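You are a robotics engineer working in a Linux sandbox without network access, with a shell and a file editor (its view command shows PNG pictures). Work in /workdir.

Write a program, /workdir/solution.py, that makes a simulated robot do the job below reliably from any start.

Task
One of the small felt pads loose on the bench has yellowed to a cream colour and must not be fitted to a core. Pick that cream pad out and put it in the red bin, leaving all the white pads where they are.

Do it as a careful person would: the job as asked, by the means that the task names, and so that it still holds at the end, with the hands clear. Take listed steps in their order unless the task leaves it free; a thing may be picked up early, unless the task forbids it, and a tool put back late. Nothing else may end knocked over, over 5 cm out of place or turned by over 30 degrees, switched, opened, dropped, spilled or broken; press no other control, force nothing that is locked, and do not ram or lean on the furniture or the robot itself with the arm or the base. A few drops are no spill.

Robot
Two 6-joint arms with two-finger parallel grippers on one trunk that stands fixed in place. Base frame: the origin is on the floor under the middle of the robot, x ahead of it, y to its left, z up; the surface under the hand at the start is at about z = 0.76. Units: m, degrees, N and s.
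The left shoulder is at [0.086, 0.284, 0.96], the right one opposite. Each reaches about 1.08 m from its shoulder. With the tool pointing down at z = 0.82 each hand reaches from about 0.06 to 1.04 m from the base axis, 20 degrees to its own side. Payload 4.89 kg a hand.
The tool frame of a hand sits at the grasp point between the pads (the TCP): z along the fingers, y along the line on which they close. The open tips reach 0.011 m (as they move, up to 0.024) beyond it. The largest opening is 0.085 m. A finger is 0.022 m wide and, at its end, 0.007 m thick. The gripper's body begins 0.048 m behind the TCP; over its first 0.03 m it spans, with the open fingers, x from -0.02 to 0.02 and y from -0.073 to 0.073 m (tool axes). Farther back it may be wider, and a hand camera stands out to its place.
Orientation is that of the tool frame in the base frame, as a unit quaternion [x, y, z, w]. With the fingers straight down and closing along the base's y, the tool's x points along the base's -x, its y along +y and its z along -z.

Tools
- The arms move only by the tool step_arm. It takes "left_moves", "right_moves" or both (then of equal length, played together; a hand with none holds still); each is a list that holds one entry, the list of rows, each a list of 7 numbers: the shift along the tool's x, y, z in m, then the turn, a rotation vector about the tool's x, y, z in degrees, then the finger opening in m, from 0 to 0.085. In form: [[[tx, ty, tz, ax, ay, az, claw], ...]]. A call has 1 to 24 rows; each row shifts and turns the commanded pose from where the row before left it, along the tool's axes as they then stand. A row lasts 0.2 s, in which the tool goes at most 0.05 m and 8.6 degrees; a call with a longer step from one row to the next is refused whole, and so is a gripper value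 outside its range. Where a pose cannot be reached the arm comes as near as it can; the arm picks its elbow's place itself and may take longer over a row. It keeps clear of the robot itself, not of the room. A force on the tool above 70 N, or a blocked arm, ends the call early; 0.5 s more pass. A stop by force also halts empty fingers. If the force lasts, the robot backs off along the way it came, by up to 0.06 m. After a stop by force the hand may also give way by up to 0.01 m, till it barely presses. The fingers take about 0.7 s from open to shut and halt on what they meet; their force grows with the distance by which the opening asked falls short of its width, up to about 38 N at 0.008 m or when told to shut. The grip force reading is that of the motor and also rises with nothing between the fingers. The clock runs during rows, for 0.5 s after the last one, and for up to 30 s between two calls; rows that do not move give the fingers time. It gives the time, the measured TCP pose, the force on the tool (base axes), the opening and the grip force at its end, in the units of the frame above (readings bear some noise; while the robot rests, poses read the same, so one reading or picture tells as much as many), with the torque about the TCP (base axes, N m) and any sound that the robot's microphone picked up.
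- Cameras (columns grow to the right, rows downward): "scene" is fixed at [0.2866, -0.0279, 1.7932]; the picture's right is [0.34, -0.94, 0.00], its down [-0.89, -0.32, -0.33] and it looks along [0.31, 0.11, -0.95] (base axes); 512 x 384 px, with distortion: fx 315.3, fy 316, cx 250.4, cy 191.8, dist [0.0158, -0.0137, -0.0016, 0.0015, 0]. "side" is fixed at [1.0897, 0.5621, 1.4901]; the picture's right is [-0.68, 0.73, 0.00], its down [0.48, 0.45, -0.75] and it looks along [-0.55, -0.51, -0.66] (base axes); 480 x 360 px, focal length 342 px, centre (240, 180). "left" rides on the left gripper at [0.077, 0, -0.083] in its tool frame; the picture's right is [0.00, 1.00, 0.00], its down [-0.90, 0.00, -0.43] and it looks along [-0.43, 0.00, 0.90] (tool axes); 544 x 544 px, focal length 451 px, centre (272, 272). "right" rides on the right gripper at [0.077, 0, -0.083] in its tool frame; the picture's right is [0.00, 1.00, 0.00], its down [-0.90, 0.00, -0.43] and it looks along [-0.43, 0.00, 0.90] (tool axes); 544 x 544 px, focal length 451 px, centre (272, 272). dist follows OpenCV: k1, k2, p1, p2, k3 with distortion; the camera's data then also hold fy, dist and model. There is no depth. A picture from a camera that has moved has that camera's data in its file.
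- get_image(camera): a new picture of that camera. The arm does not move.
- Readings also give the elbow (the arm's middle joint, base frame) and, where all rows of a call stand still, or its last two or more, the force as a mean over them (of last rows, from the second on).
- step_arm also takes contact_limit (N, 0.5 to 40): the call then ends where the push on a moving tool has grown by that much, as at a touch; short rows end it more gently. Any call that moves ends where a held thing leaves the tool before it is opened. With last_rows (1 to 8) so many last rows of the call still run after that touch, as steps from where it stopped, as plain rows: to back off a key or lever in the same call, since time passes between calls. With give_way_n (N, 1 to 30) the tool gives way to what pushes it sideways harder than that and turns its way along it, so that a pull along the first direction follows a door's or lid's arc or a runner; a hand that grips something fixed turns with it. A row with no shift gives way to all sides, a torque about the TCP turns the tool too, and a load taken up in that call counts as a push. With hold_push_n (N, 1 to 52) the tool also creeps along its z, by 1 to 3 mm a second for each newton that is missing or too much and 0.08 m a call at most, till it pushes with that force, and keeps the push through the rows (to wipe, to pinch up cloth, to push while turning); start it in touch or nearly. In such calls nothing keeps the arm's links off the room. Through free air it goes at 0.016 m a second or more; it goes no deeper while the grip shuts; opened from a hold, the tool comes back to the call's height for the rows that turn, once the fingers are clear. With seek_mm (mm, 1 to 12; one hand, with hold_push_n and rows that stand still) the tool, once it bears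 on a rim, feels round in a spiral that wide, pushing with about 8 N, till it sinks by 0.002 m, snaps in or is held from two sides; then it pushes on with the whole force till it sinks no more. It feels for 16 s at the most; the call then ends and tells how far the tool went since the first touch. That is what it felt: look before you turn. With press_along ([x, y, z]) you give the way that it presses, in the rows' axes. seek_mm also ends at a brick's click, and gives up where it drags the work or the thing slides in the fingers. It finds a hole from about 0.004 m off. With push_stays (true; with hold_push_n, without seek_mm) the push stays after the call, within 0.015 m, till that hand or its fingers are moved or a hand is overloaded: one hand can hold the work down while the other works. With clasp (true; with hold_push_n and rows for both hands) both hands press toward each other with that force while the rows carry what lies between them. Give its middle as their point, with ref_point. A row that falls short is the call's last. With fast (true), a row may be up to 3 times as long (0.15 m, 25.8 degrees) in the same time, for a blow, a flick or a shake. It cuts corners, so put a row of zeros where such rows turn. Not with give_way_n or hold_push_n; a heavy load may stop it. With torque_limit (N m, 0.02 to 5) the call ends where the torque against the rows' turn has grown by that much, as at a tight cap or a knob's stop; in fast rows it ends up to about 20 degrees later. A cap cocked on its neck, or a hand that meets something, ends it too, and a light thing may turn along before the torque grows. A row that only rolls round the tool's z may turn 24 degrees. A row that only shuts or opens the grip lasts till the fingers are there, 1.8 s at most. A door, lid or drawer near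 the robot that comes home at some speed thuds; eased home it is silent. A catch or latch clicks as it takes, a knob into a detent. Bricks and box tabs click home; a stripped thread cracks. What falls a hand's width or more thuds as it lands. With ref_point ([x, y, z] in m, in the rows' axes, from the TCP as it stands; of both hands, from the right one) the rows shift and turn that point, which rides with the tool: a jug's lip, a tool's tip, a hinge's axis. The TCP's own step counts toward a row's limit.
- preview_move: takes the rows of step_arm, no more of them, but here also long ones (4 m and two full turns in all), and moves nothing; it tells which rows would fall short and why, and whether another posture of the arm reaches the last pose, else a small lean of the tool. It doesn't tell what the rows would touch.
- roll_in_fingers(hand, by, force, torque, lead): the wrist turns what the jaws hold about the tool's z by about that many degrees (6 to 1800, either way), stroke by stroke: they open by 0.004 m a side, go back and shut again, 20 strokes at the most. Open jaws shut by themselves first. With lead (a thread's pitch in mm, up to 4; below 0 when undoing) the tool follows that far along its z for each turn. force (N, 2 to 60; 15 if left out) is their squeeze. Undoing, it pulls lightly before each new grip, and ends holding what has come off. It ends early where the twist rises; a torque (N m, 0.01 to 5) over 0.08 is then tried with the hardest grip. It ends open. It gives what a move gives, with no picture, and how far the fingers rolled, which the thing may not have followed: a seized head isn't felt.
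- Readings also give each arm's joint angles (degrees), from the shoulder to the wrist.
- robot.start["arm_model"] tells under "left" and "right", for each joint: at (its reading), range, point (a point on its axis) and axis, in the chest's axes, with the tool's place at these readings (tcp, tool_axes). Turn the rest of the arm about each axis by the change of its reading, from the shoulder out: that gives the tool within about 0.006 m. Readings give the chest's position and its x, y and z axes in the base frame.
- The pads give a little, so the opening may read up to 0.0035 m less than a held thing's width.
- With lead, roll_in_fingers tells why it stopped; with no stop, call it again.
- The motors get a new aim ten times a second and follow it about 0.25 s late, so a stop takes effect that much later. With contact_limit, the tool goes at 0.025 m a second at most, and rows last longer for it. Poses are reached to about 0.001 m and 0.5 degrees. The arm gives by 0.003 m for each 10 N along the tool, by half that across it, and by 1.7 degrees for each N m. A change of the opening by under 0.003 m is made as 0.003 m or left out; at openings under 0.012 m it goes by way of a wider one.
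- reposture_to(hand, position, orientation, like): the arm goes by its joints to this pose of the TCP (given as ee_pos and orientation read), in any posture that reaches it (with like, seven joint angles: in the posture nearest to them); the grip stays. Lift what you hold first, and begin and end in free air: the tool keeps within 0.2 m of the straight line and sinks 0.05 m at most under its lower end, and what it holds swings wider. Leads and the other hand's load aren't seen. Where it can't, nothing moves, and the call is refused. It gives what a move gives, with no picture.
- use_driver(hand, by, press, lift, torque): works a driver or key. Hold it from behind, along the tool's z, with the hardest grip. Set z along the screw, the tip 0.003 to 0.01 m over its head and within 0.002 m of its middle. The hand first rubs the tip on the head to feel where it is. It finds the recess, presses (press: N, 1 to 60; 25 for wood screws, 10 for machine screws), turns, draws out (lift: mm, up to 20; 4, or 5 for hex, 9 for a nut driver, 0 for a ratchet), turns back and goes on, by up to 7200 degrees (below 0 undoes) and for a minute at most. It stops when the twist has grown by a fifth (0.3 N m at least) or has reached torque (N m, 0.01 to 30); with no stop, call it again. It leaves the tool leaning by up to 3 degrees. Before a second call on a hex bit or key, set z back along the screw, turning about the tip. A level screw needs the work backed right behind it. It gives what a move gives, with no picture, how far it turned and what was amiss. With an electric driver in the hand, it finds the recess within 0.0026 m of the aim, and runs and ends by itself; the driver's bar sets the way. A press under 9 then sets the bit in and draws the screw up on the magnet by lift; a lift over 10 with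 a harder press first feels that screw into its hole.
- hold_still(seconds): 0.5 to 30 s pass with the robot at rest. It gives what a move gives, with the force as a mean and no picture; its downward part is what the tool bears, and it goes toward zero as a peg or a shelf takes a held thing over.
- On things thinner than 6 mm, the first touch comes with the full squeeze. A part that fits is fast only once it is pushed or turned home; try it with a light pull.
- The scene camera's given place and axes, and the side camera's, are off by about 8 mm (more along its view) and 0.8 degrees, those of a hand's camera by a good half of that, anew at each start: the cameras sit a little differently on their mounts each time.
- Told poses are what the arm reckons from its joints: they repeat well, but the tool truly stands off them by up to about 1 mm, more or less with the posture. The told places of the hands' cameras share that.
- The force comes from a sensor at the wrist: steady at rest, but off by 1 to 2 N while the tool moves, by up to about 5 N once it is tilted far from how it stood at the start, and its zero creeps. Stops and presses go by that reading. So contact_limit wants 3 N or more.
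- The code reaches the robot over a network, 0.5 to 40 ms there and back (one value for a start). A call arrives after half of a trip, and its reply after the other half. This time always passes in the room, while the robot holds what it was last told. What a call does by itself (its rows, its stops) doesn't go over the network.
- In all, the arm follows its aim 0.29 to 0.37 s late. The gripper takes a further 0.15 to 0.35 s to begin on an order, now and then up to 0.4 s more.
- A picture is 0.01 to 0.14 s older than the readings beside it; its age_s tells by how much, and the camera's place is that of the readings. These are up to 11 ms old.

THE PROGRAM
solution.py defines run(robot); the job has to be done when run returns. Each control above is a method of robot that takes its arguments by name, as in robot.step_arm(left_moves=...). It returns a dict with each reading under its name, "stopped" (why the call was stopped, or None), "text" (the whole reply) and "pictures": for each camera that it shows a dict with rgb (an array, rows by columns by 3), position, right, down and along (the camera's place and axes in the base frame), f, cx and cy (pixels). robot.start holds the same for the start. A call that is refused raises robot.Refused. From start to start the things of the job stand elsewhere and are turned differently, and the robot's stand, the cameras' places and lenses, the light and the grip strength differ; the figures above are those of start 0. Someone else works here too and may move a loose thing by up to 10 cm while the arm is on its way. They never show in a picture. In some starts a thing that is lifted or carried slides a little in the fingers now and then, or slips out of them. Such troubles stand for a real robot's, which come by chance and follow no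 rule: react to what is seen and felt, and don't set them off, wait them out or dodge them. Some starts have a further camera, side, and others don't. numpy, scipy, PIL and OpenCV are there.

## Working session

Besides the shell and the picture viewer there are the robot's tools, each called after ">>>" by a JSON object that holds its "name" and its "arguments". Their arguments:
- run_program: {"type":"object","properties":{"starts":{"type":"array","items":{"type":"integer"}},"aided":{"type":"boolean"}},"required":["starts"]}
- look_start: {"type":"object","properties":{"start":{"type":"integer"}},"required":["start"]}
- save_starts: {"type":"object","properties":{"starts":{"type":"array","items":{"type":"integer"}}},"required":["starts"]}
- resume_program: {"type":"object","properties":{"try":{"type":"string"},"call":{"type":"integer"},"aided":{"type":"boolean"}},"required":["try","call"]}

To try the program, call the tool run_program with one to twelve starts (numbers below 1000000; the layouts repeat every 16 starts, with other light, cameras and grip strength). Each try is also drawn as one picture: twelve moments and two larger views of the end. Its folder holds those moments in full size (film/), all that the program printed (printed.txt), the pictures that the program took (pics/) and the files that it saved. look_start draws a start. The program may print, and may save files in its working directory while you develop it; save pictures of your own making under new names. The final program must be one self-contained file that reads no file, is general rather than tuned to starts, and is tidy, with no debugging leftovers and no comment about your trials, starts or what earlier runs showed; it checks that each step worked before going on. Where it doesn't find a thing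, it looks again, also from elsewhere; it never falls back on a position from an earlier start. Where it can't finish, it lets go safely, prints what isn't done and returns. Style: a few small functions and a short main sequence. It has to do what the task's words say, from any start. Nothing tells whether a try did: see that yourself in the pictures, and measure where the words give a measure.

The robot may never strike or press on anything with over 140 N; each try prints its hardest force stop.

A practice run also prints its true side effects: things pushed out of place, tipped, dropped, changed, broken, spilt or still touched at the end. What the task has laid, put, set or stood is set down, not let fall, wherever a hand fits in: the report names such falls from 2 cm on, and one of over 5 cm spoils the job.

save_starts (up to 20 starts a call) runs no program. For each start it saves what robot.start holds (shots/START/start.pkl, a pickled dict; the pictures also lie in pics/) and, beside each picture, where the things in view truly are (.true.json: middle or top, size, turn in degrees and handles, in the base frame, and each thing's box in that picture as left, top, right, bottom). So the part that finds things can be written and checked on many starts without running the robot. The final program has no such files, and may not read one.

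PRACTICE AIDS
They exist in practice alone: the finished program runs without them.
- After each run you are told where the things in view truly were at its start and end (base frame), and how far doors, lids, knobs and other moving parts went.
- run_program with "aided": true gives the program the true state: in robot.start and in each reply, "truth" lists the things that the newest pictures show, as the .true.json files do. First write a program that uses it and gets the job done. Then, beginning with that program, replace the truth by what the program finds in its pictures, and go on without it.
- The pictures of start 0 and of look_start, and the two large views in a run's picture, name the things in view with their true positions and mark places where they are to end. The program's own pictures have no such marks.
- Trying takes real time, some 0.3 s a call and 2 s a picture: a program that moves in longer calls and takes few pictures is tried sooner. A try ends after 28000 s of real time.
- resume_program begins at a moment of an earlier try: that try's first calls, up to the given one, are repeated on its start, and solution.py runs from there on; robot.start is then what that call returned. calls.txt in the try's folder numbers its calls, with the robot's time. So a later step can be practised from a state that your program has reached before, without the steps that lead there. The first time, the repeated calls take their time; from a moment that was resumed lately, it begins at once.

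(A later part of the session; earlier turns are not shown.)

View /workdir/pics/m_scene_0.png

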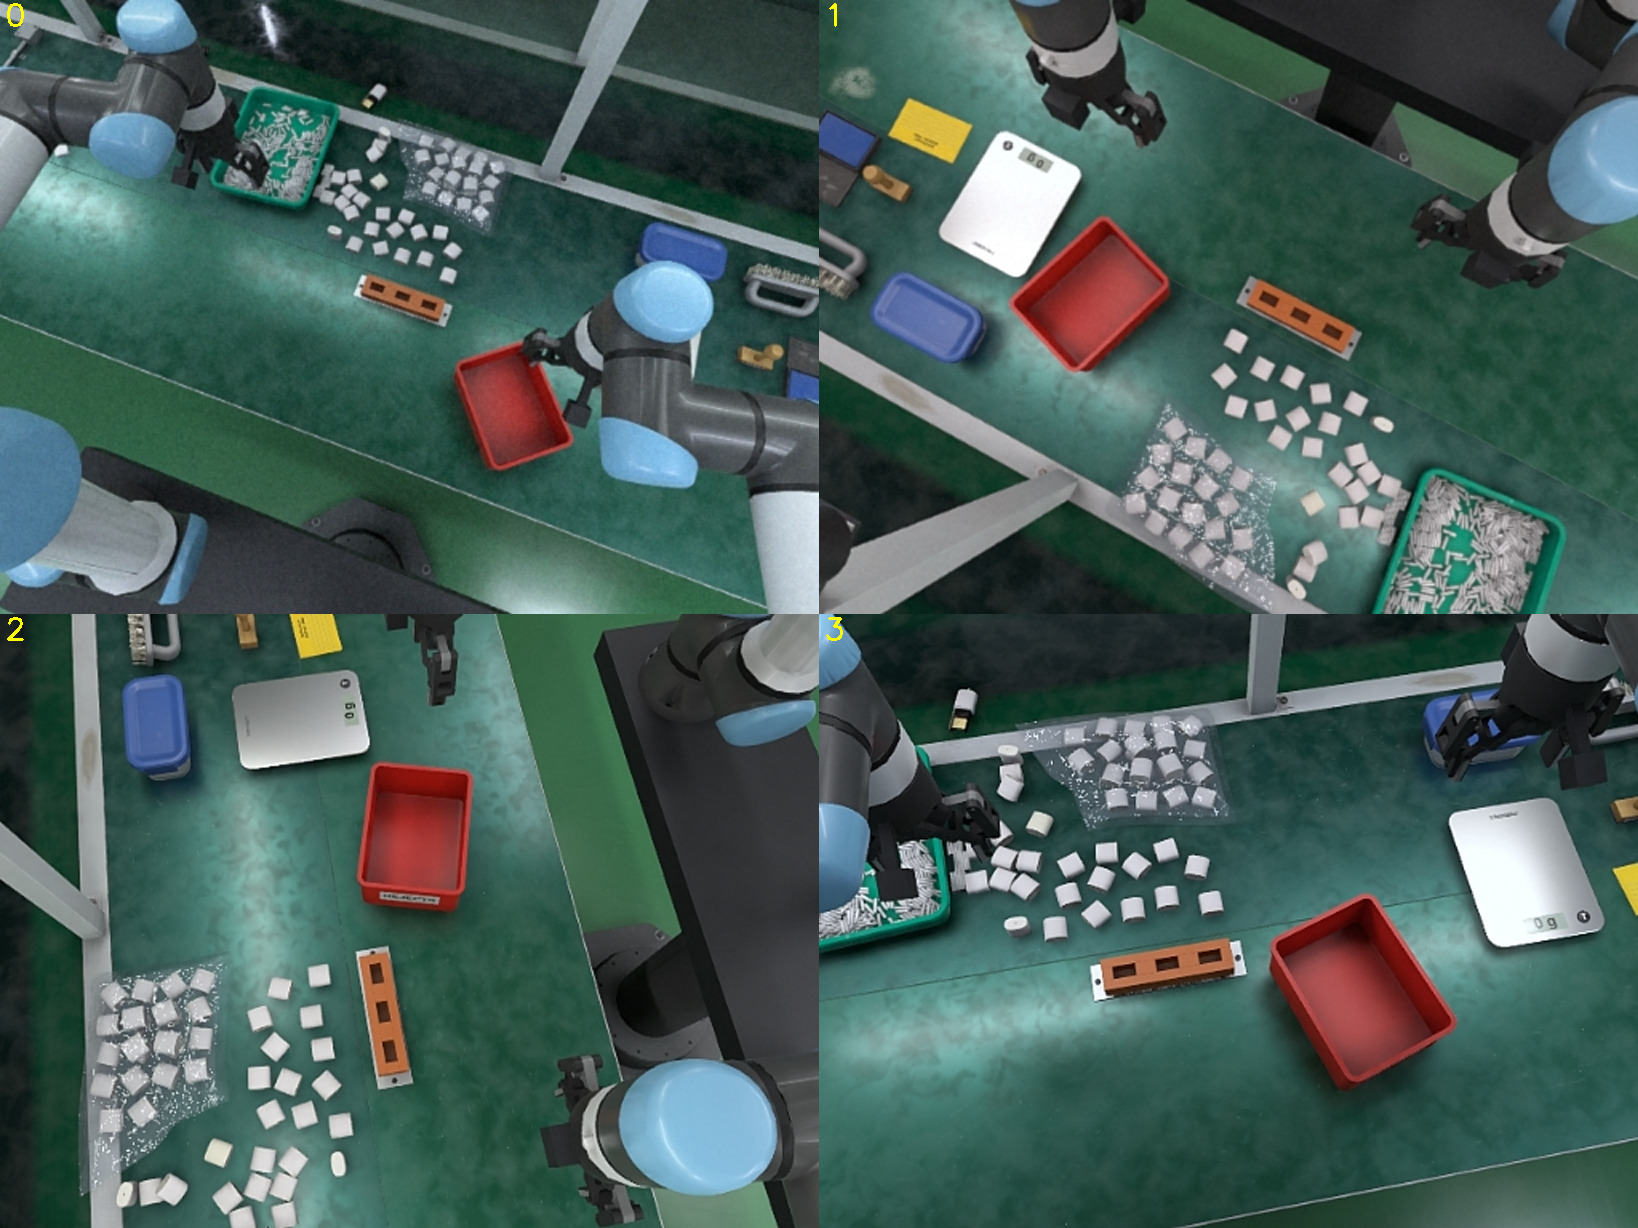

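View /workdir/pics/m_left_0.png

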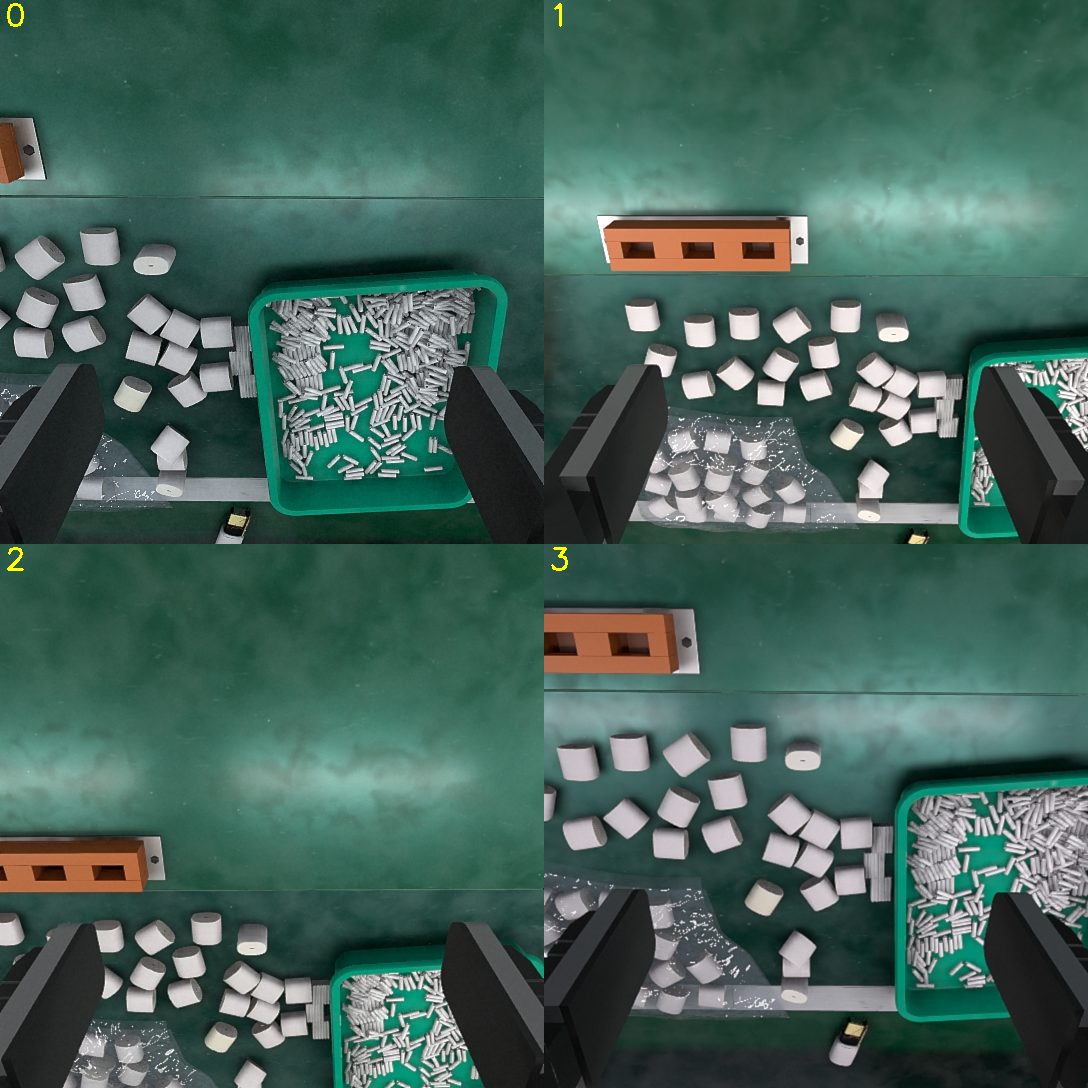

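View /workdir/pics/m_scene_2.png

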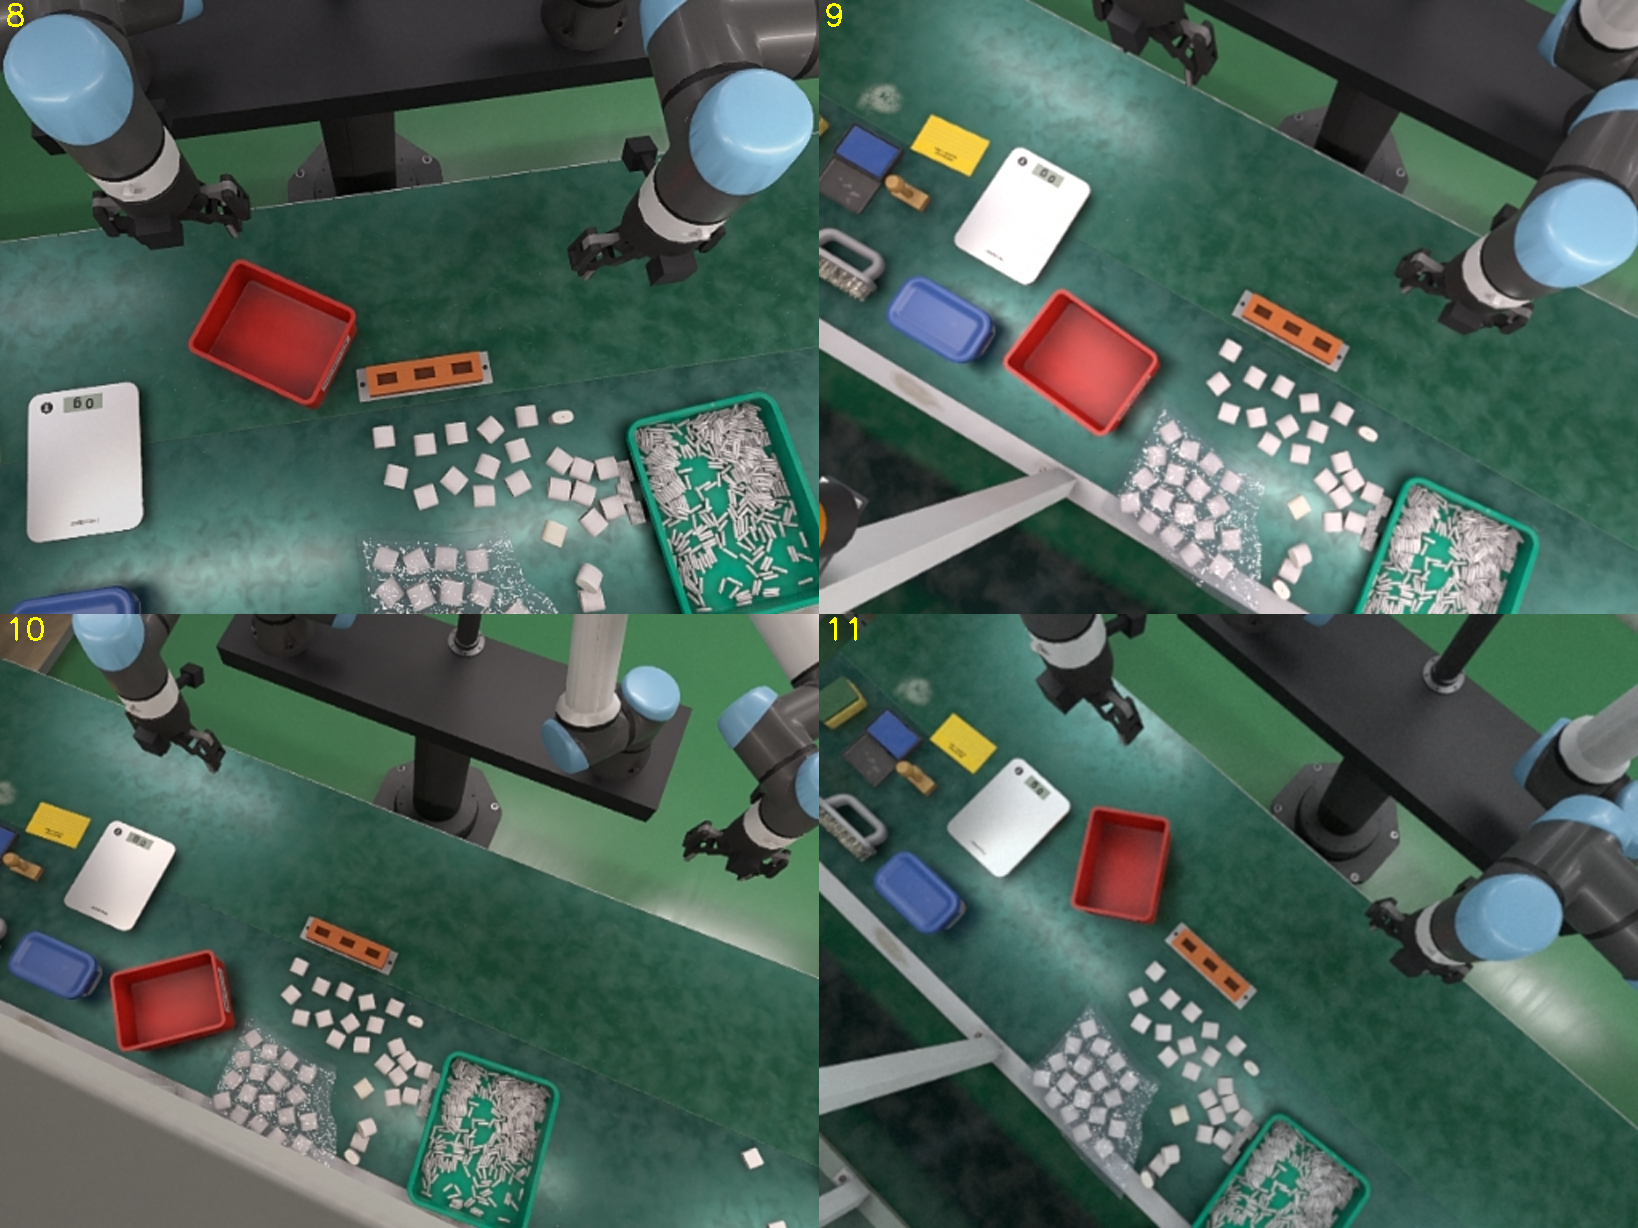

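```bash
cd /workdir; cat > z.py <<'E'
import pickle,json,glob,numpy as np,cv2
def proj(c,p):
    d=np.array(p)-c['position']; z=d@c['along']
    return c['cx']+c['f']*(d@c['right'])/z, c['cy']+c.get('fy',c['f'])*(d@c['down'])/z
ims=[]
for s in range(16):
    d=pickle.load(open(f'shots/{s}/start.pkl','rb'))
    t=json.load(open(f'shots/{s}/pics/000_scene.true.json'))['things'][0]
    c=d['pictures']['left']
    u,v=proj(c,t['centre'])
    im=np.ascontiguousarray(c['rgb'][:,:,::-1])
    im=cv2.getRectSubPix(im,(200,200),(float(u),float(v)))
    im=cv2.resize(im,None,fx=2,fy=2,interpolation=cv2.INTER_CUBIC)
    cv2.drawMarker(im,(199,199),(0,0,255),0,6)
    cv2.putText(im,str(s),(5,25),0,1,(0,255,255),2)
    ims.append(im)
cv2.imwrite('pics/z.png',np.vstack([np.hstack(ims[i*4:i*4+4]) for i in range(4)]))
E
python z.py
```

```text
(no output)
```

View /workdir/pics/z.png

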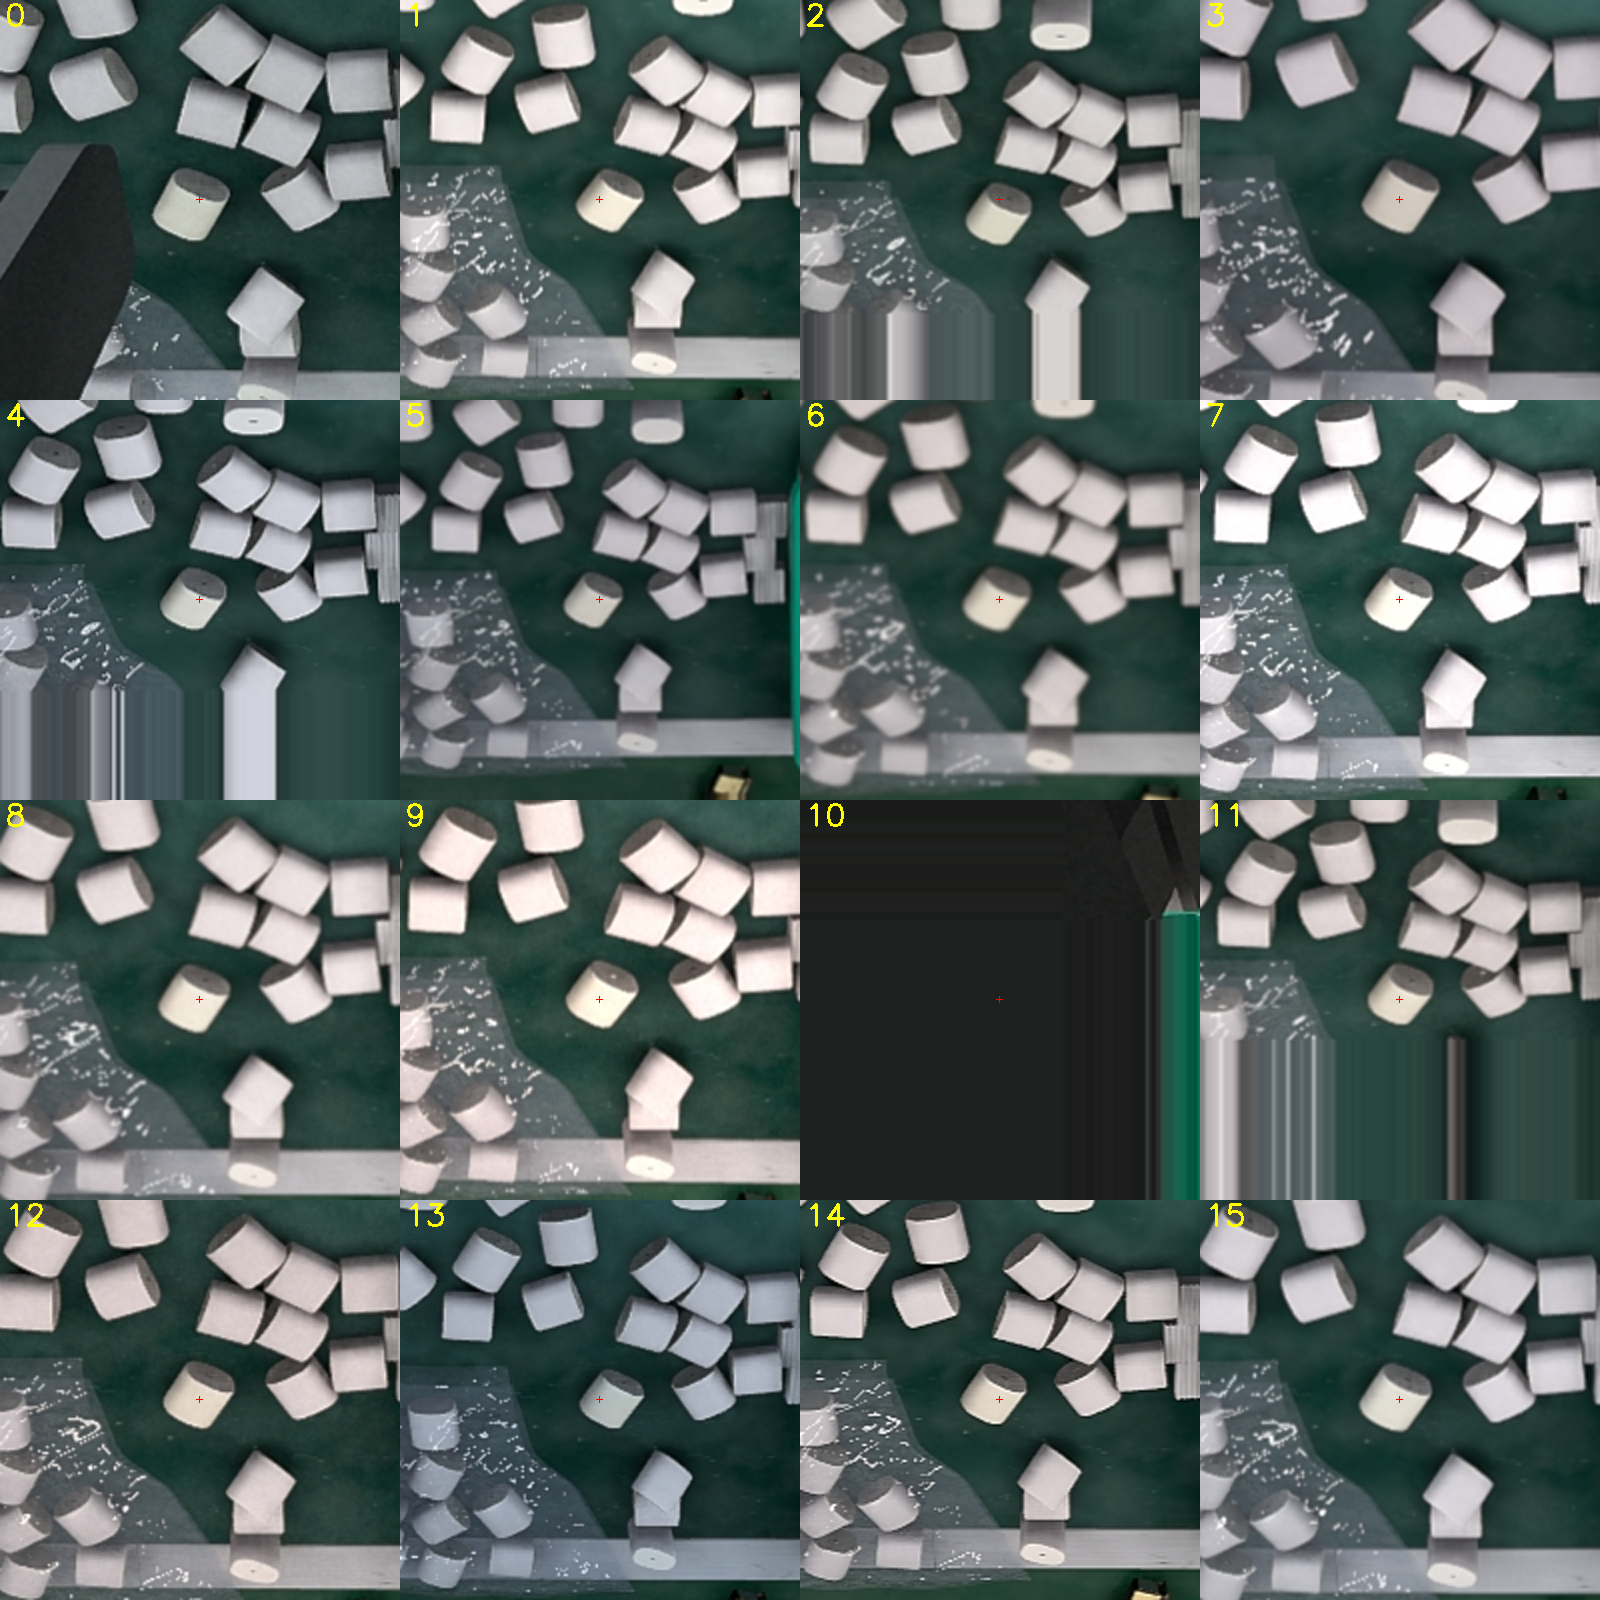

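View /workdir/pics/m_side_1.png

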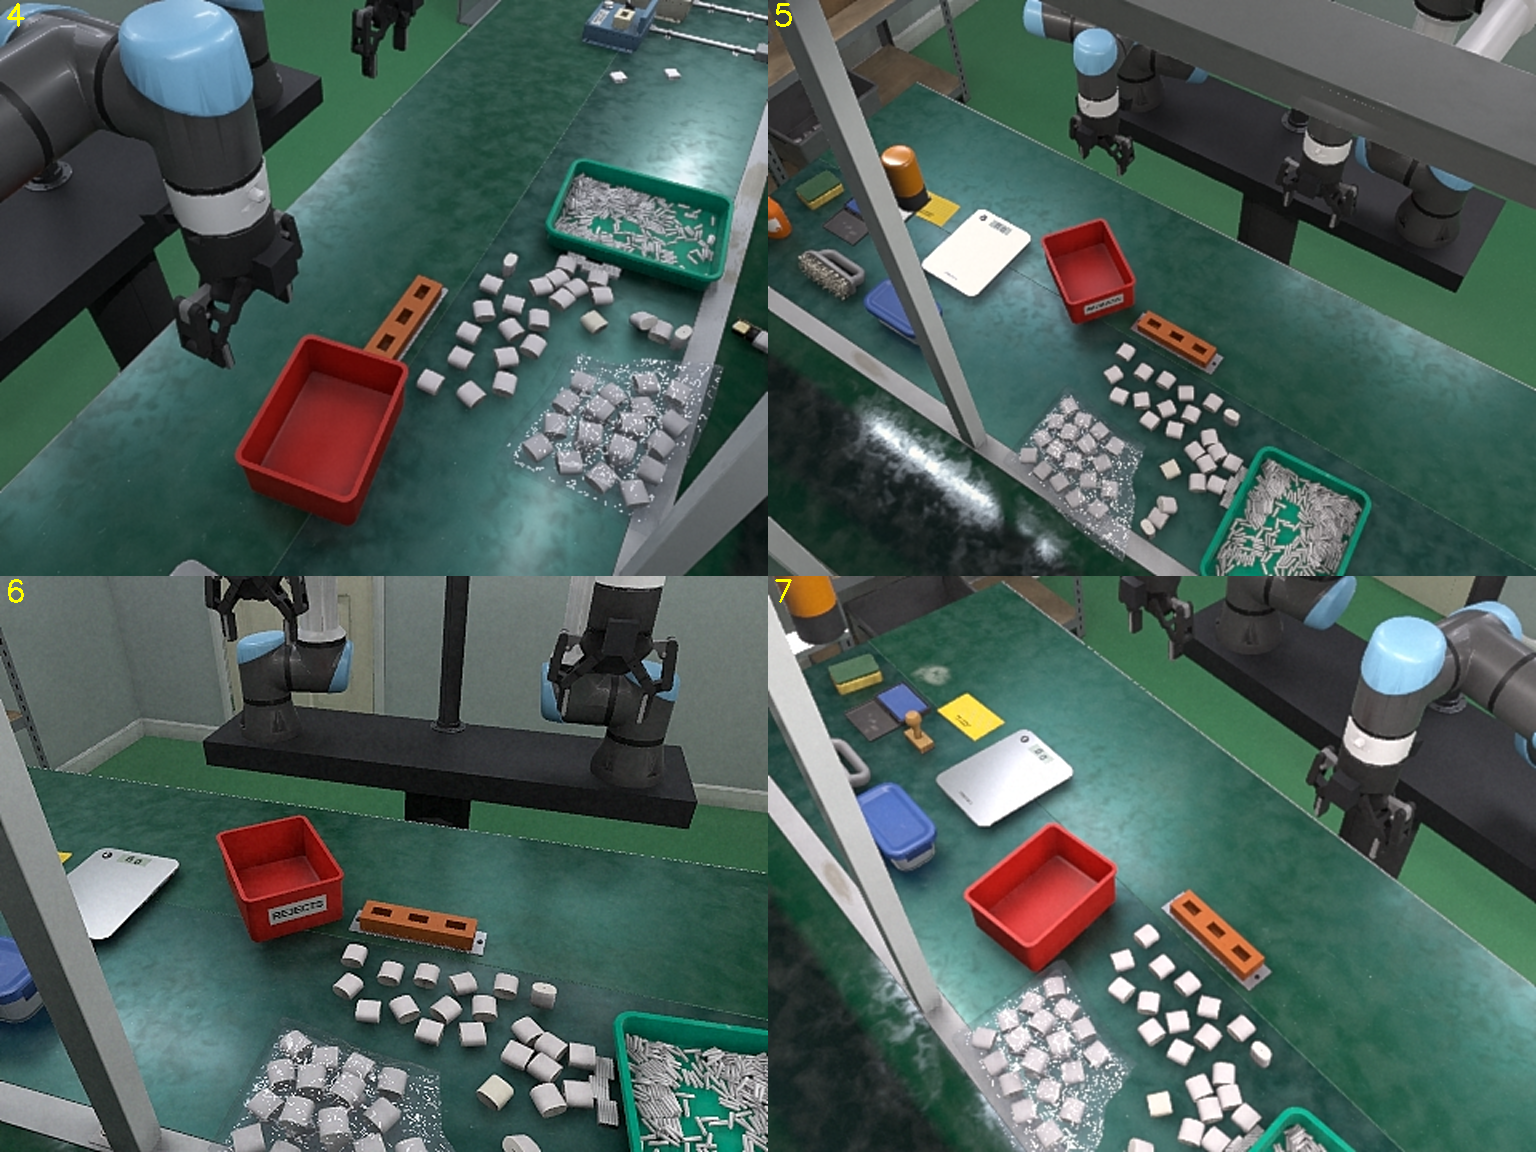

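```bash
cd /workdir; cat > solution.py <<'E'
import numpy as np, pickle
from scipy.spatial.transform import Rotation as Rot

def pose(yaw, lean=0.0):
    return Rot.from_euler('z', yaw, degrees=True) * Rot.from_euler('y', 180 - lean, degrees=True)

class Arm:
    def __init__(s, robot, name):
        s.robot, s.name, s.r, s.open = robot, name, robot.start, 0.085
    @property
    def p(s): return np.array(s.r[s.name + '_ee_pos'])
    @property
    def R(s): return Rot.from_quat(s.r[s.name + '_orientation'])
    def move(s, p, R=None, opening=None, step=0.04, **kw):
        R = s.R if R is None else R
        if opening is not None: s.open = opening
        p0, R0 = s.p, s.R
        turn = (R0.inv() * R).as_rotvec(degrees=True)
        n = int(max(1, np.ceil(np.linalg.norm(p - p0) / step), np.ceil(np.linalg.norm(turn) / 8)))
        rows = []
        for k in range(n):
            Rk = R0 * Rot.from_rotvec(turn * k / n, degrees=True)
            rows.append([*Rk.inv().apply((p - p0) / n), *(turn / n), s.open])
        for i in range(0, n, 24):
            s.r = s.robot.step_arm(**{s.name + '_moves': [[list(map(float, r)) for r in rows[i:i + 24]]]}, **kw)
        print(s.name, 'to', np.round(p, 4), 'at', s.p, 'rot err', np.round((s.R.inv() * R).as_rotvec(degrees=True), 2), s.r['stopped'], s.r[s.name + '_width'], s.r[s.name + '_finger_force'], s.r[s.name + '_ft_force'], s.r[s.name+'_joint angles'], list(s.r['pictures']))
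        return s.r

def run(robot):
    T = robot.start['truth']
    print(str(T)[:600])
    things = T if isinstance(T, list) else T['things']
    pad = np.array([t for t in things if t['name'] == 'reservoir pad'][0]['centre'])
    b = [t for t in things if t['name'] == 'reject bin'][0]
    L, R = Arm(robot, 'left'), Arm(robot, 'right')
    log = []
    def shot(c, tag):
        r = robot.get_image(camera=c)
        log.append((tag, c, r))
        return r
    r = R.move(np.array([0.4, -0.55, 1.08]))
    print(r['text'])
    print(shot('scene', 'parked')['text'])
    print(robot.preview_move(left_moves=[[[-0.6, 0, 0.2, 0, 0, 0, 0.085]]])['text'])
    L.move(pad + [-0.08, 0, 0.22], pose(0, 15)); shot('left', 'high')
    G = pose(-29, 12)
    z = G.apply([0, 0, 1])
    L.move(pad - z * 0.12, G, 0.085); shot('left', 'mid')
    L.move(pad - z * 0.07, G, 0.05); shot('left', 'low')
    L.move(L.p, G, 0.05); shot('left', 'low2')
    g = pad - z * 0.02
    L.move(g, G, step=0.01, contact_limit=5); shot('left', 'at')
    for w in (0.036, 0.030, 0.026, 0.02, 0.0):
        L.move(g, G, w)
    shot('left', 'grip')
    L.move(g + [-0.02, 0, 0.12], G); shot('left', 'lifted')
    c = np.array(b['centre'])
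    if np.hypot(c[0] - 0.06, c[1] - 0.42) > 0.88: c = np.array([0.55, 0.15, 0.8])
    L.move(np.array([c[0], c[1], 0.98]), pose(-45)); shot('left', 'over'); shot('scene', 'over')
    L.move(np.array([c[0], c[1], 0.82]))
    r = L.move(np.array([c[0], c[1], 0.775]), step=0.003, contact_limit=4); shot('left', 'down')
    print(r['text'])
    L.move(L.p, None, 0.045)
    L.move(np.array([c[0], c[1], 0.98])); shot('left', 'end'); shot('scene', 'end')
    pickle.dump(log, open('log.pkl', 'wb'))
E
```

```text
(no output)
```

>>> {"name": "run_program", "arguments": {"starts": [0,11], "aided": true}}

```text
start 0: the program ran to its end; ended at 32 s after 31 calls; force stops 0; side effects: none; picture: runs/002_start0/film.png
truly, at the start (base frame, m): reservoir pad middle [0.912, 0.247, 0.769], turned -119.0 degrees; reject bin middle [0.507, -0.175, 0.802], turned -52.0 degrees; reservoir pad middle [0.75, 0.29, 0.775], turned -90.0 degrees; wick sleeve middle [0.797, 0.406, 0.773], turned -102.0 degrees; wick sleeve middle [0.798, 0.411, 0.773], turned -104.0 degrees; wick sleeve middle [0.801, 0.42, 0.77], turned -105.0 degrees; wick sleeve middle [0.797, 0.426, 0.766], turned -14.0 degrees; wick sleeve middle [0.79, 0.494, 0.776], turned 18.0 degrees; wick sleeve middle [0.794, 0.446, 0.765], turned -50.0 degrees; wick sleeve middle [0.797, 0.442, 0.765], turned -50.0 degrees; wick sleeve middle [0.808, 0.427, 0.768], turned -23.0 degrees; wick sleeve middle [0.811, 0.414, 0.768], turned -56.0 degrees; wick sleeve middle [0.802, 0.427, 0.765], turned -15.0 degrees; wick sleeve middle [0.791, 0.463, 0.765], turned -59.0 degrees; wick sleeve middle [0.801, 0.439, 0.765], turned -50.0 degrees; wick sleeve middle [0.79, 0.5, 0.773], turned -154.0 degrees
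truly, at the end (base frame, m): reservoir pad middle [0.507, -0.173, 0.772], turned -135.0 degrees; reject bin middle [0.507, -0.175, 0.802], turned -52.0 degrees; reservoir pad middle [0.74, 0.02, 0.769], turned -90.0 degrees; bench scale tare button middle [0.624, -0.485, 0.779], slid to -0.0 (shut 0.0, open 0.002); bench scale middle [0.71, -0.43, 0.769], turned -90.0 degrees; reservoir pad middle [0.8, 0.03, 0.769], turned 70.0 degrees; reservoir pad middle [0.76, 0.08, 0.769], turned -90.0 degrees; batch card middle [0.66, -0.63, 0.761], turned -86.0 degrees; reservoir pad middle [0.75, 0.13, 0.769], turned -90.0 degrees
truly, parts that move: bench scale tare button slides from 0 (shut) to 2 (open) mm: -0 at the start, -0 to -0 on the way, -0 at the end
e commanded pose is now the measured one 0.0264 1.9 [0.0, 0.2, 0.7] [0.9, 57.8, 0.0, 59.6, 128.0, 84.3, -27.5] []
left to [0.9084 0.249  0.7886] at [0.9081 0.2486 0.7889] rot err [0.05 0.08 0.11] None 0.0211 5.4 [0.2, 0.3, 1.1] [0.9, 57.8, 0.0, 59.5, 128.0, 84.3, -27.5] []
left to [0.9084 0.249  0.7886] at [0.9087 0.2497 0.7887] rot err [-0.06  0.11  0.12] None 0.0151 36.9 [0.1, -0.3, 0.8] [0.8, 57.8, 0.0, 59.5, 128.0, 84.2, -27.5] []
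left to [0.8884 0.249  0.9086] at [0.889  0.2484 0.9077] rot err [-0.08 -0.25 -0.35] None 0.0151 36.7 [0.2, 0.1, -0.1] [1.0, 48.0, 0.0, 59.3, 117.7, 84.4, -27.9] []
left to [ 0.507 -0.175  0.98 ] at [ 0.507  -0.1757  0.9801] rot err [-0.21  0.09 -0.03] None 0.0151 37.4 [-0.1, 0.4, 0.8] [42.7, 35.8, 0.0, 66.3, 102.3, 89.8, -2.4] []
left to [ 0.507 -0.175  0.82 ] at [ 0.5074 -0.1745  0.8206] rot err [ 0.04  0.11 -0.  ] None 0.0151 36.7 [0.2, -0.2, 0.2] [42.6, 44.1, 0.0, 77.1, 121.4, 89.8, -2.5] []
left to [ 0.507 -0.175  0.775] at [ 0.5081 -0.1749  0.795 ] rot err [0. 0. 0.] stopped in row 11 (left hand): the force on the tool changed by as much as was asked; the commanded pose now lies on the row's line, as far along as the tool got 0.0151 37.0 [0.1, 0.1, 1.0] [42.6, 46.0, 0.0, 77.8, 124.0, 89.8, -2.5] []
time: 28.8
left_ee_pos: [0.5081, -0.1749, 0.795]
left_orientation: [0.383, 0.924, -0.002, 0.001]
left_ft_force: [0.1, 0.1, 1.0]
left_torque: [-0.02, 0.02, -0.01]
left_width: 0.0151
left_finger_force: 37.0
left_joint angles: [42.6, 46.0, 0.0, 77.8, 124.0, 89.8, -2.5]
left_elbow: [0.2809, 0.208, 1.2549]
right_ee_pos: [0.4002, -0.5502, 1.0801]
right_orientation: [0.0, 1.0, 0.0, 0.0]
right_ft_force: [-0.3, -0.2, -0.3]
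right_torque: [0.01, -0.03, -0.01]
right_width: 0.0852
right_finger_force: 0.1
right_joint angles: [-42.6, -20.9, 0.0, 116.0, 95.1, 90.0, -42.6]
right_elbow: [-0.0469, -0.312, 1.3571]
left joints allow a turn about the tool's z of: [170.0, -170.0]
chest position: [0.0, 0.0, 0.96]
chest axes: [[1.0, 0.0, 0.0], [0.0, 1.0, 0.0], [0.0, 0.0, 1.0]]
stopped in row 11 (left hand): the force on the tool changed by as much as was asked; the commanded pose now lies on the row's line, as far along as the tool got
left to [ 0.5081 -0.1749  0.795 ] at [ 0.5081 -0.1749  0.795 ] rot err [0. 0. 0.] None 0.0451 0.0 [0.3, -0.2, 1.0] [42.6, 46.0, 0.0, 77.8, 124.0, 89.8, -2.5] []
left to [ 0.507 -0.175  0.98 ] at [ 0.5063 -0.1747  0.98  ] rot err [0. 0. 0.] None 0.0451 0.0 [0.4, -0.5, -0.7] [42.7, 35.6, 0.0, 66.7, 102.5, 89.8, -2.4] []

start 11: the program ran to its end; ended at 31 s after 31 calls; force stops 0; side effects: none; picture: runs/002_start11/film.png
truly, at the start (base frame, m): reservoir pad middle [0.962, 0.196, 0.769], turned -119.0 degrees; reject bin middle [0.677, -0.215, 0.802], turned 122.0 degrees; reservoir pad middle [0.8, 0.24, 0.775], turned -90.0 degrees; reservoir pad middle [0.79, 0.19, 0.769], turned -90.0 degrees; reservoir pad middle [0.802, 0.132, 0.769], turned 35.0 degrees
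truly, at the end (base frame, m): reservoir pad middle [0.549, 0.151, 0.769], turned -135.0 degrees; reject bin middle [0.677, -0.215, 0.802], turned 122.0 degrees; reservoir pad middle [0.79, 0.19, 0.769], turned -90.0 degrees; reservoir pad middle [0.802, 0.132, 0.769], turned 35.0 degrees; reservoir pad middle [0.8, 0.08, 0.769], turned -90.0 degrees; reservoir pad middle [0.8, 0.24, 0.775], turned -90.0 degrees; reservoir pad middle [0.81, 0.03, 0.769], turned -90.0 degrees; reservoir pad middle [0.838, 0.167, 0.769], turned 100.0 degrees; reservoir pad middle [0.79, -0.03, 0.769], turned -90.0 degrees; reservoir pad middle [0.855, 0.118, 0.769], turned 60.0 degrees; reservoir pad middle [0.862, 0.226, 0.769], turned -46.0 degrees; reservoir pad middle [0.868, 0.065, 0.769], turned 130.0 degrees; reservoir pad middle [0.885, 0.158, 0.769], turned 20.0 degrees; reservoir pad middle [0.879, 0.255, 0.769], turned -30.0 degrees; reservoir pad middle [0.85, -0.02, 0.769], turned 70.0 degrees; bench scale tare button middle [0.674, -0.535, 0.779], slid to -0.0 (shut 0.0, open 0.002)
truly, parts that move: bench scale tare button slides from 0 (shut) to 2 (open) mm: -0 at the start, -0 to -0 on the way, -0 at the end
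t [0.9586 0.1982 0.788 ] rot err [-0.42  0.09  0.16] None 0.0268 1.9 [-0.1, 0.0, -0.3] [4.1, 67.8, 0.0, 39.2, 117.9, 84.6, -24.2] []
left to [0.9584 0.198  0.7886] at [0.9583 0.1981 0.7891] rot err [0.11 0.31 0.11] None 0.0221 4.5 [-0.1, -0.5, -0.6] [4.2, 67.6, 0.0, 39.6, 118.4, 85.0, -24.2] []
left to [0.9584 0.198  0.7886] at [0.9583 0.1983 0.7885] rot err [ 0.32 -0.22 -0.03] None 0.0164 22.2 [0.4, -0.3, -0.8] [4.3, 67.9, 0.0, 38.9, 117.6, 85.4, -24.2] []
left to [0.9384 0.198  0.9086] at [0.9386 0.1979 0.9079] rot err [-0.03 -0.25  0.12] None 0.0164 22.0 [0.5, 0.0, -1.1] [4.3, 58.4, 0.0, 40.0, 109.0, 85.0, -24.1] []
left to [0.55 0.15 0.98] at [0.5493 0.1532 0.9793] rot err [ 0.13  0.32 -0.28] None 0.0164 22.2 [0.2, 0.2, 0.1] [14.7, 11.0, 0.0, 102.6, 113.8, 89.9, -30.6] []
left to [0.55 0.15 0.82] at [0.5499 0.1492 0.8201] rot err [0. 0. 0.] None 0.0164 22.2 [0.2, -0.2, 0.2] [15.1, 24.2, 0.0, 112.7, 137.2, 90.0, -30.2] []
left to [0.55  0.15  0.775] at [0.5502 0.149  0.7943] rot err [0. 0. 0.] stopped in row 11 (left hand): the force on the tool changed by as much as was asked; the commanded pose now lies on the row's line, as far along as the tool got 0.0164 22.1 [0.5, 0.2, 0.7] [15.1, 27.1, 0.0, 113.5, 140.9, 90.0, -30.2] []
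time: 27.9
left_ee_pos: [0.5502, 0.149, 0.7943]
left_orientation: [0.385, 0.923, 0.0, 0.003]
left_ft_force: [0.5, 0.2, 0.7]
left_torque: [-0.04, 0.05, 0.01]
left_width: 0.0164
left_finger_force: 22.1
left_joint angles: [15.1, 27.1, 0.0, 113.5, 140.9, 90.0, -30.2]
left_elbow: [0.2452, 0.3629, 1.3381]
right_ee_pos: [0.4001, -0.5492, 1.0804]
right_orientation: [-0.001, 1.0, 0.0, 0.001]
right_ft_force: [-0.2, -0.1, -1.1]
right_torque: [0.03, -0.04, -0.01]
right_width: 0.0853
right_finger_force: 0.0
right_joint angles: [-42.5, -21.1, 0.0, 116.1, 95.1, 89.9, -42.7]
right_elbow: [-0.048, -0.3109, 1.3571]
left joints allow a turn about the tool's z of: [140.0, -200.0]
chest position: [0.0002, 0.0001, 0.96]
chest axes: [[1.0, 0.0, 0.0], [0.0, 1.0, 0.0], [0.0, 0.0, 1.0]]
stopped in row 11 (left hand): the force on the tool changed by as much as was asked; the commanded pose now lies on the row's line, as far along as the tool got
left to [0.5502 0.149  0.7943] at [0.5502 0.149  0.7943] rot err [0. 0. 0.] None 0.0455 0.0 [0.0, 0.0, 0.2] [15.1, 27.1, 0.0, 113.5, 140.9, 90.0, -30.2] []
left to [0.55 0.15 0.98] at [0.5496 0.1501 0.9798] rot err [ 0.11 -0.04 -0.  ] None 0.0452 0.1 [0.2, 0.0, -0.6] [15.0, 11.0, 0.0, 102.4, 113.8, 90.0, -30.3] []
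```

```bash
cd /workdir; ls runs/002_start0 runs/002_start0/pics; grep -v "^left_\|^right_\|^chest" runs/002_start0/printed.txt | head -24 | cut -c1-600; cat runs/002_start0/calls.txt | cut -c1-150 | head -12
cat > m.py <<'E'
import pickle,sys,numpy as np,cv2
log=pickle.load(open(sys.argv[1]+'/log.pkl','rb'))
ims=[]
for tag,c,r in log:
    if c=='scene': continue
    im=np.ascontiguousarray(r['pictures'][c]['rgb'][:,:,::-1]); cv2.putText(im,tag,(5,25),0,1,(0,255,255),2); ims.append(im)
ims=[ims[i] for i in (0,1,3,4,5,6,7,8,9)]
cv2.imwrite('pics/m.png',np.vstack([np.hstack(ims[i*3:i*3+3]) for i in range(3)]))
E
python m.py runs/002_start0
```

```text
runs/002_start0:
calls.txt
film
film.png
log.pkl
pics
printed.txt
solution.py

runs/002_start0/pics:
000_left.json
000_left.png
000_right.json
000_right.png
000_scene.json
000_scene.png
000_side.json
000_side.png
002_scene.json
002_scene.png
005_left.json
005_left.png
007_left.json
007_left.png
010_left.json
010_left.png
012_left.json
012_left.png
014_left.json
014_left.png
021_left.json
021_left.png
024_left.json
024_left.png
026_left.json
026_left.png
027_scene.json
027_scene.png
030_left.json
030_left.png
034_left.json
034_left.png
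035_scene.json
035_scene.png
[{'name': 'reservoir pad', 'centre': [0.912, 0.247, 0.769], 'size': [0.032, 0.018, 0.03], 'yaw': -119.0, 'tilt': 90, 'foot_top_z': [0.76, 0.778]}, {'name': 'reject bin', 'centre': [0.507, -0.175, 0.802], 'size': [0.153, 0.203, 0.085], 'yaw': -52.0, 'tilt': 0, 'foot_top_z': [0.76, 0.845]}, {'name': 'reservoir pad', 'centre': [0.75, 0.29, 0.775], 'size': [0.032, 0.018, 0.03], 'yaw': -90.0, 'tilt': 0, 'foot_top_z': [0.76, 0.79]}, {'name': 'wick sleeve', 'centre': [0.797, 0.406, 0.773], 'size': [0.005, 0.005, 0.02], 'yaw': -102.0, 'tilt': 85, 'foot_top_z': [0.769, 0.777]}, {'name': 'wick sleeve', 
right to [ 0.4  -0.55  1.08] at [ 0.3992 -0.5497  1.0798] rot err [0.23 0.11 0.  ] None 0.0852 0.0 [0.0, 0.2, -0.1] [-42.8, -21.1, 0.0, 116.1, 94.9, 89.7, -42.8] []
time: 2.6
right joints allow a turn about the tool's z of: [210.0, -130.0]
taken
left hand would fall short: row 1 (row 1: joint 3 at its end (1 is at the shoulder); short by 0.329 m and 0.0 degrees; no clear posture reaches the last pose from here)
left to [0.832 0.247 0.989] at [0.8313 0.2484 0.9884] rot err [ 0.11 -0.18 -0.01] None 0.0852 0.1 [0.3, 0.5, 0.6] [3.0, 35.2, 0.0, 71.1, 121.1, 90.8, 2.9] []
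left to [0.8902 0.2591 0.8864] at [0.891  0.2589 0.887 ] rot err [-0.11 -0.11  0.13] None 0.0852 0.0 [0.6, -0.2, 0.6] [0.2, 49.0, 0.0, 60.9, 120.3, 84.2, -28.2] []
left to [0.8993 0.2541 0.8375] at [0.8994 0.2543 0.8374] rot err [ 0.29  0.13 -0.03] None 0.0504 0.1 [0.3, -0.1, 0.6] [0.6, 53.0, 0.0, 61.2, 125.1, 84.5, -27.8] []
left to [0.8994 0.2543 0.8374] at [0.8995 0.2543 0.8376] rot err [-0.11 -0.11  0.13] None 0.0504 0.0 [0.0, -0.2, 0.0] [0.5, 53.2, 0.0, 60.6, 124.3, 84.3, -27.8] []
left to [0.9084 0.249  0.7886] at [0.9084 0.2487 0.7885] rot err [-0.11 -0.11  0.13] None 0.0504 0.0 [-0.2, 0.3, 0.7] [0.9, 57.9, 0.0, 59.2, 127.6, 84.4, -27.5] []
left to [0.9084 0.249  0.7886] at [0.9083 0.2487 0.7883] rot err [ 0.13  0.16 -0.48] None 0.0365 0.0 [-0.3, 0.4, 0.0] [0.9, 57.7, 0.0, 59.7, 128.4, 84.4, -28.0] []
left to [0.9084 0.249  0.7886] at [0.9089 0.2499 0.7886] rot err [-0.   -0.14  0.12] None 0.0228 0.0 [0.3, 0.2, -0.1] [0.8, 57.9, 0.0, 59.2, 127.7, 84.4, -27.6] []
left to [0.9084 0.249  0.7886] at [0.9081 0.2486 0.7887] rot err [0.05 0.08 0.11] stopped in row 1 (left hand): the held thing left the tool; the commanded pose is now the measured one 0.0264 1.9 [0.0, 0.2, 0.7] [0.9, 57.8, 0.0, 59.6, 128.0, 84.3, -27.5] []
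left to [0.9084 0.249  0.7886] at [0.9081 0.2486 0.7889] rot err [0.05 0.08 0.11] None 0.0211 5.4 [0.2, 0.3, 1.1] [0.9, 57.8, 0.0, 59.5, 128.0, 84.3, -27.5] []
left to [0.9084 0.249  0.7886] at [0.9087 0.2497 0.7887] rot err [-0.06  0.11  0.12] None 0.0151 36.9 [0.1, -0.3, 0.8] [0.8, 57.8, 0.0, 59.5, 128.0, 84.2, -27.5] []
left to [0.8884 0.249  0.9086] at [0.889  0.2484 0.9077] rot err [-0.08 -0.25 -0.35] None 0.0151 36.7 [0.2, 0.1, -0.1] [1.0, 48.0, 0.0, 59.3, 117.7, 84.4, -27.9] []
left to [ 0.507 -0.175  0.98 ] at [ 0.507  -0.1757  0.9801] rot err [-0.21  0.09 -0.03] None 0.0151 37.4 [-0.1, 0.4, 0.8] [42.7, 35.8, 0.0, 66.3, 102.3, 89.8, -2.4] []
left to [ 0.507 -0.175  0.82 ] at [ 0.5074 -0.1745  0.8206] rot err [ 0.04  0.11 -0.  ] None 0.0151 36.7 [0.2, -0.2, 0.2] [42.6, 44.1, 0.0, 77.1, 121.4, 89.8, -2.5] []
left to [ 0.507 -0.175  0.775] at [ 0.5081 -0.1749  0.795 ] rot err [0. 0. 0.] stopped in row 11 (left hand): the force on the tool changed by as much as was asked; the commanded pose now lies on the row's line, as far along as the tool got 0.0151 37.0 [0.1, 0.1, 1.0] [42.6, 46.0, 0.0, 77.8, 124.0, 89.8, -2.5] []
time: 28.8
left joints allow a turn about the tool's z of: [170.0, -170.0]
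stopped in row 11 (left hand): the force on the tool changed by as much as was asked; the commanded pose now lies on the row's line, as far along as the tool got
left to [ 0.5081 -0.1749  0.795 ] at [ 0.5081 -0.1749  0.795 ] rot err [0. 0. 0.] None 0.0451 0.0 [0.3, -0.2, 1.0] [42.6, 46.0, 0.0, 77.8, 124.0, 89.8, -2.5] []
1 2.6 s step_arm
2 2.6 s get_image
3 2.6 s preview_move
4 5.5 s step_arm
5 5.5 s get_image
6 7.1 s step_arm
7 7.1 s get_image
8 8.2 s step_arm
9 8.2 s get_image
10 9.0 s step_arm
11 9.1 s get_image
12 11.7 s step_arm
```

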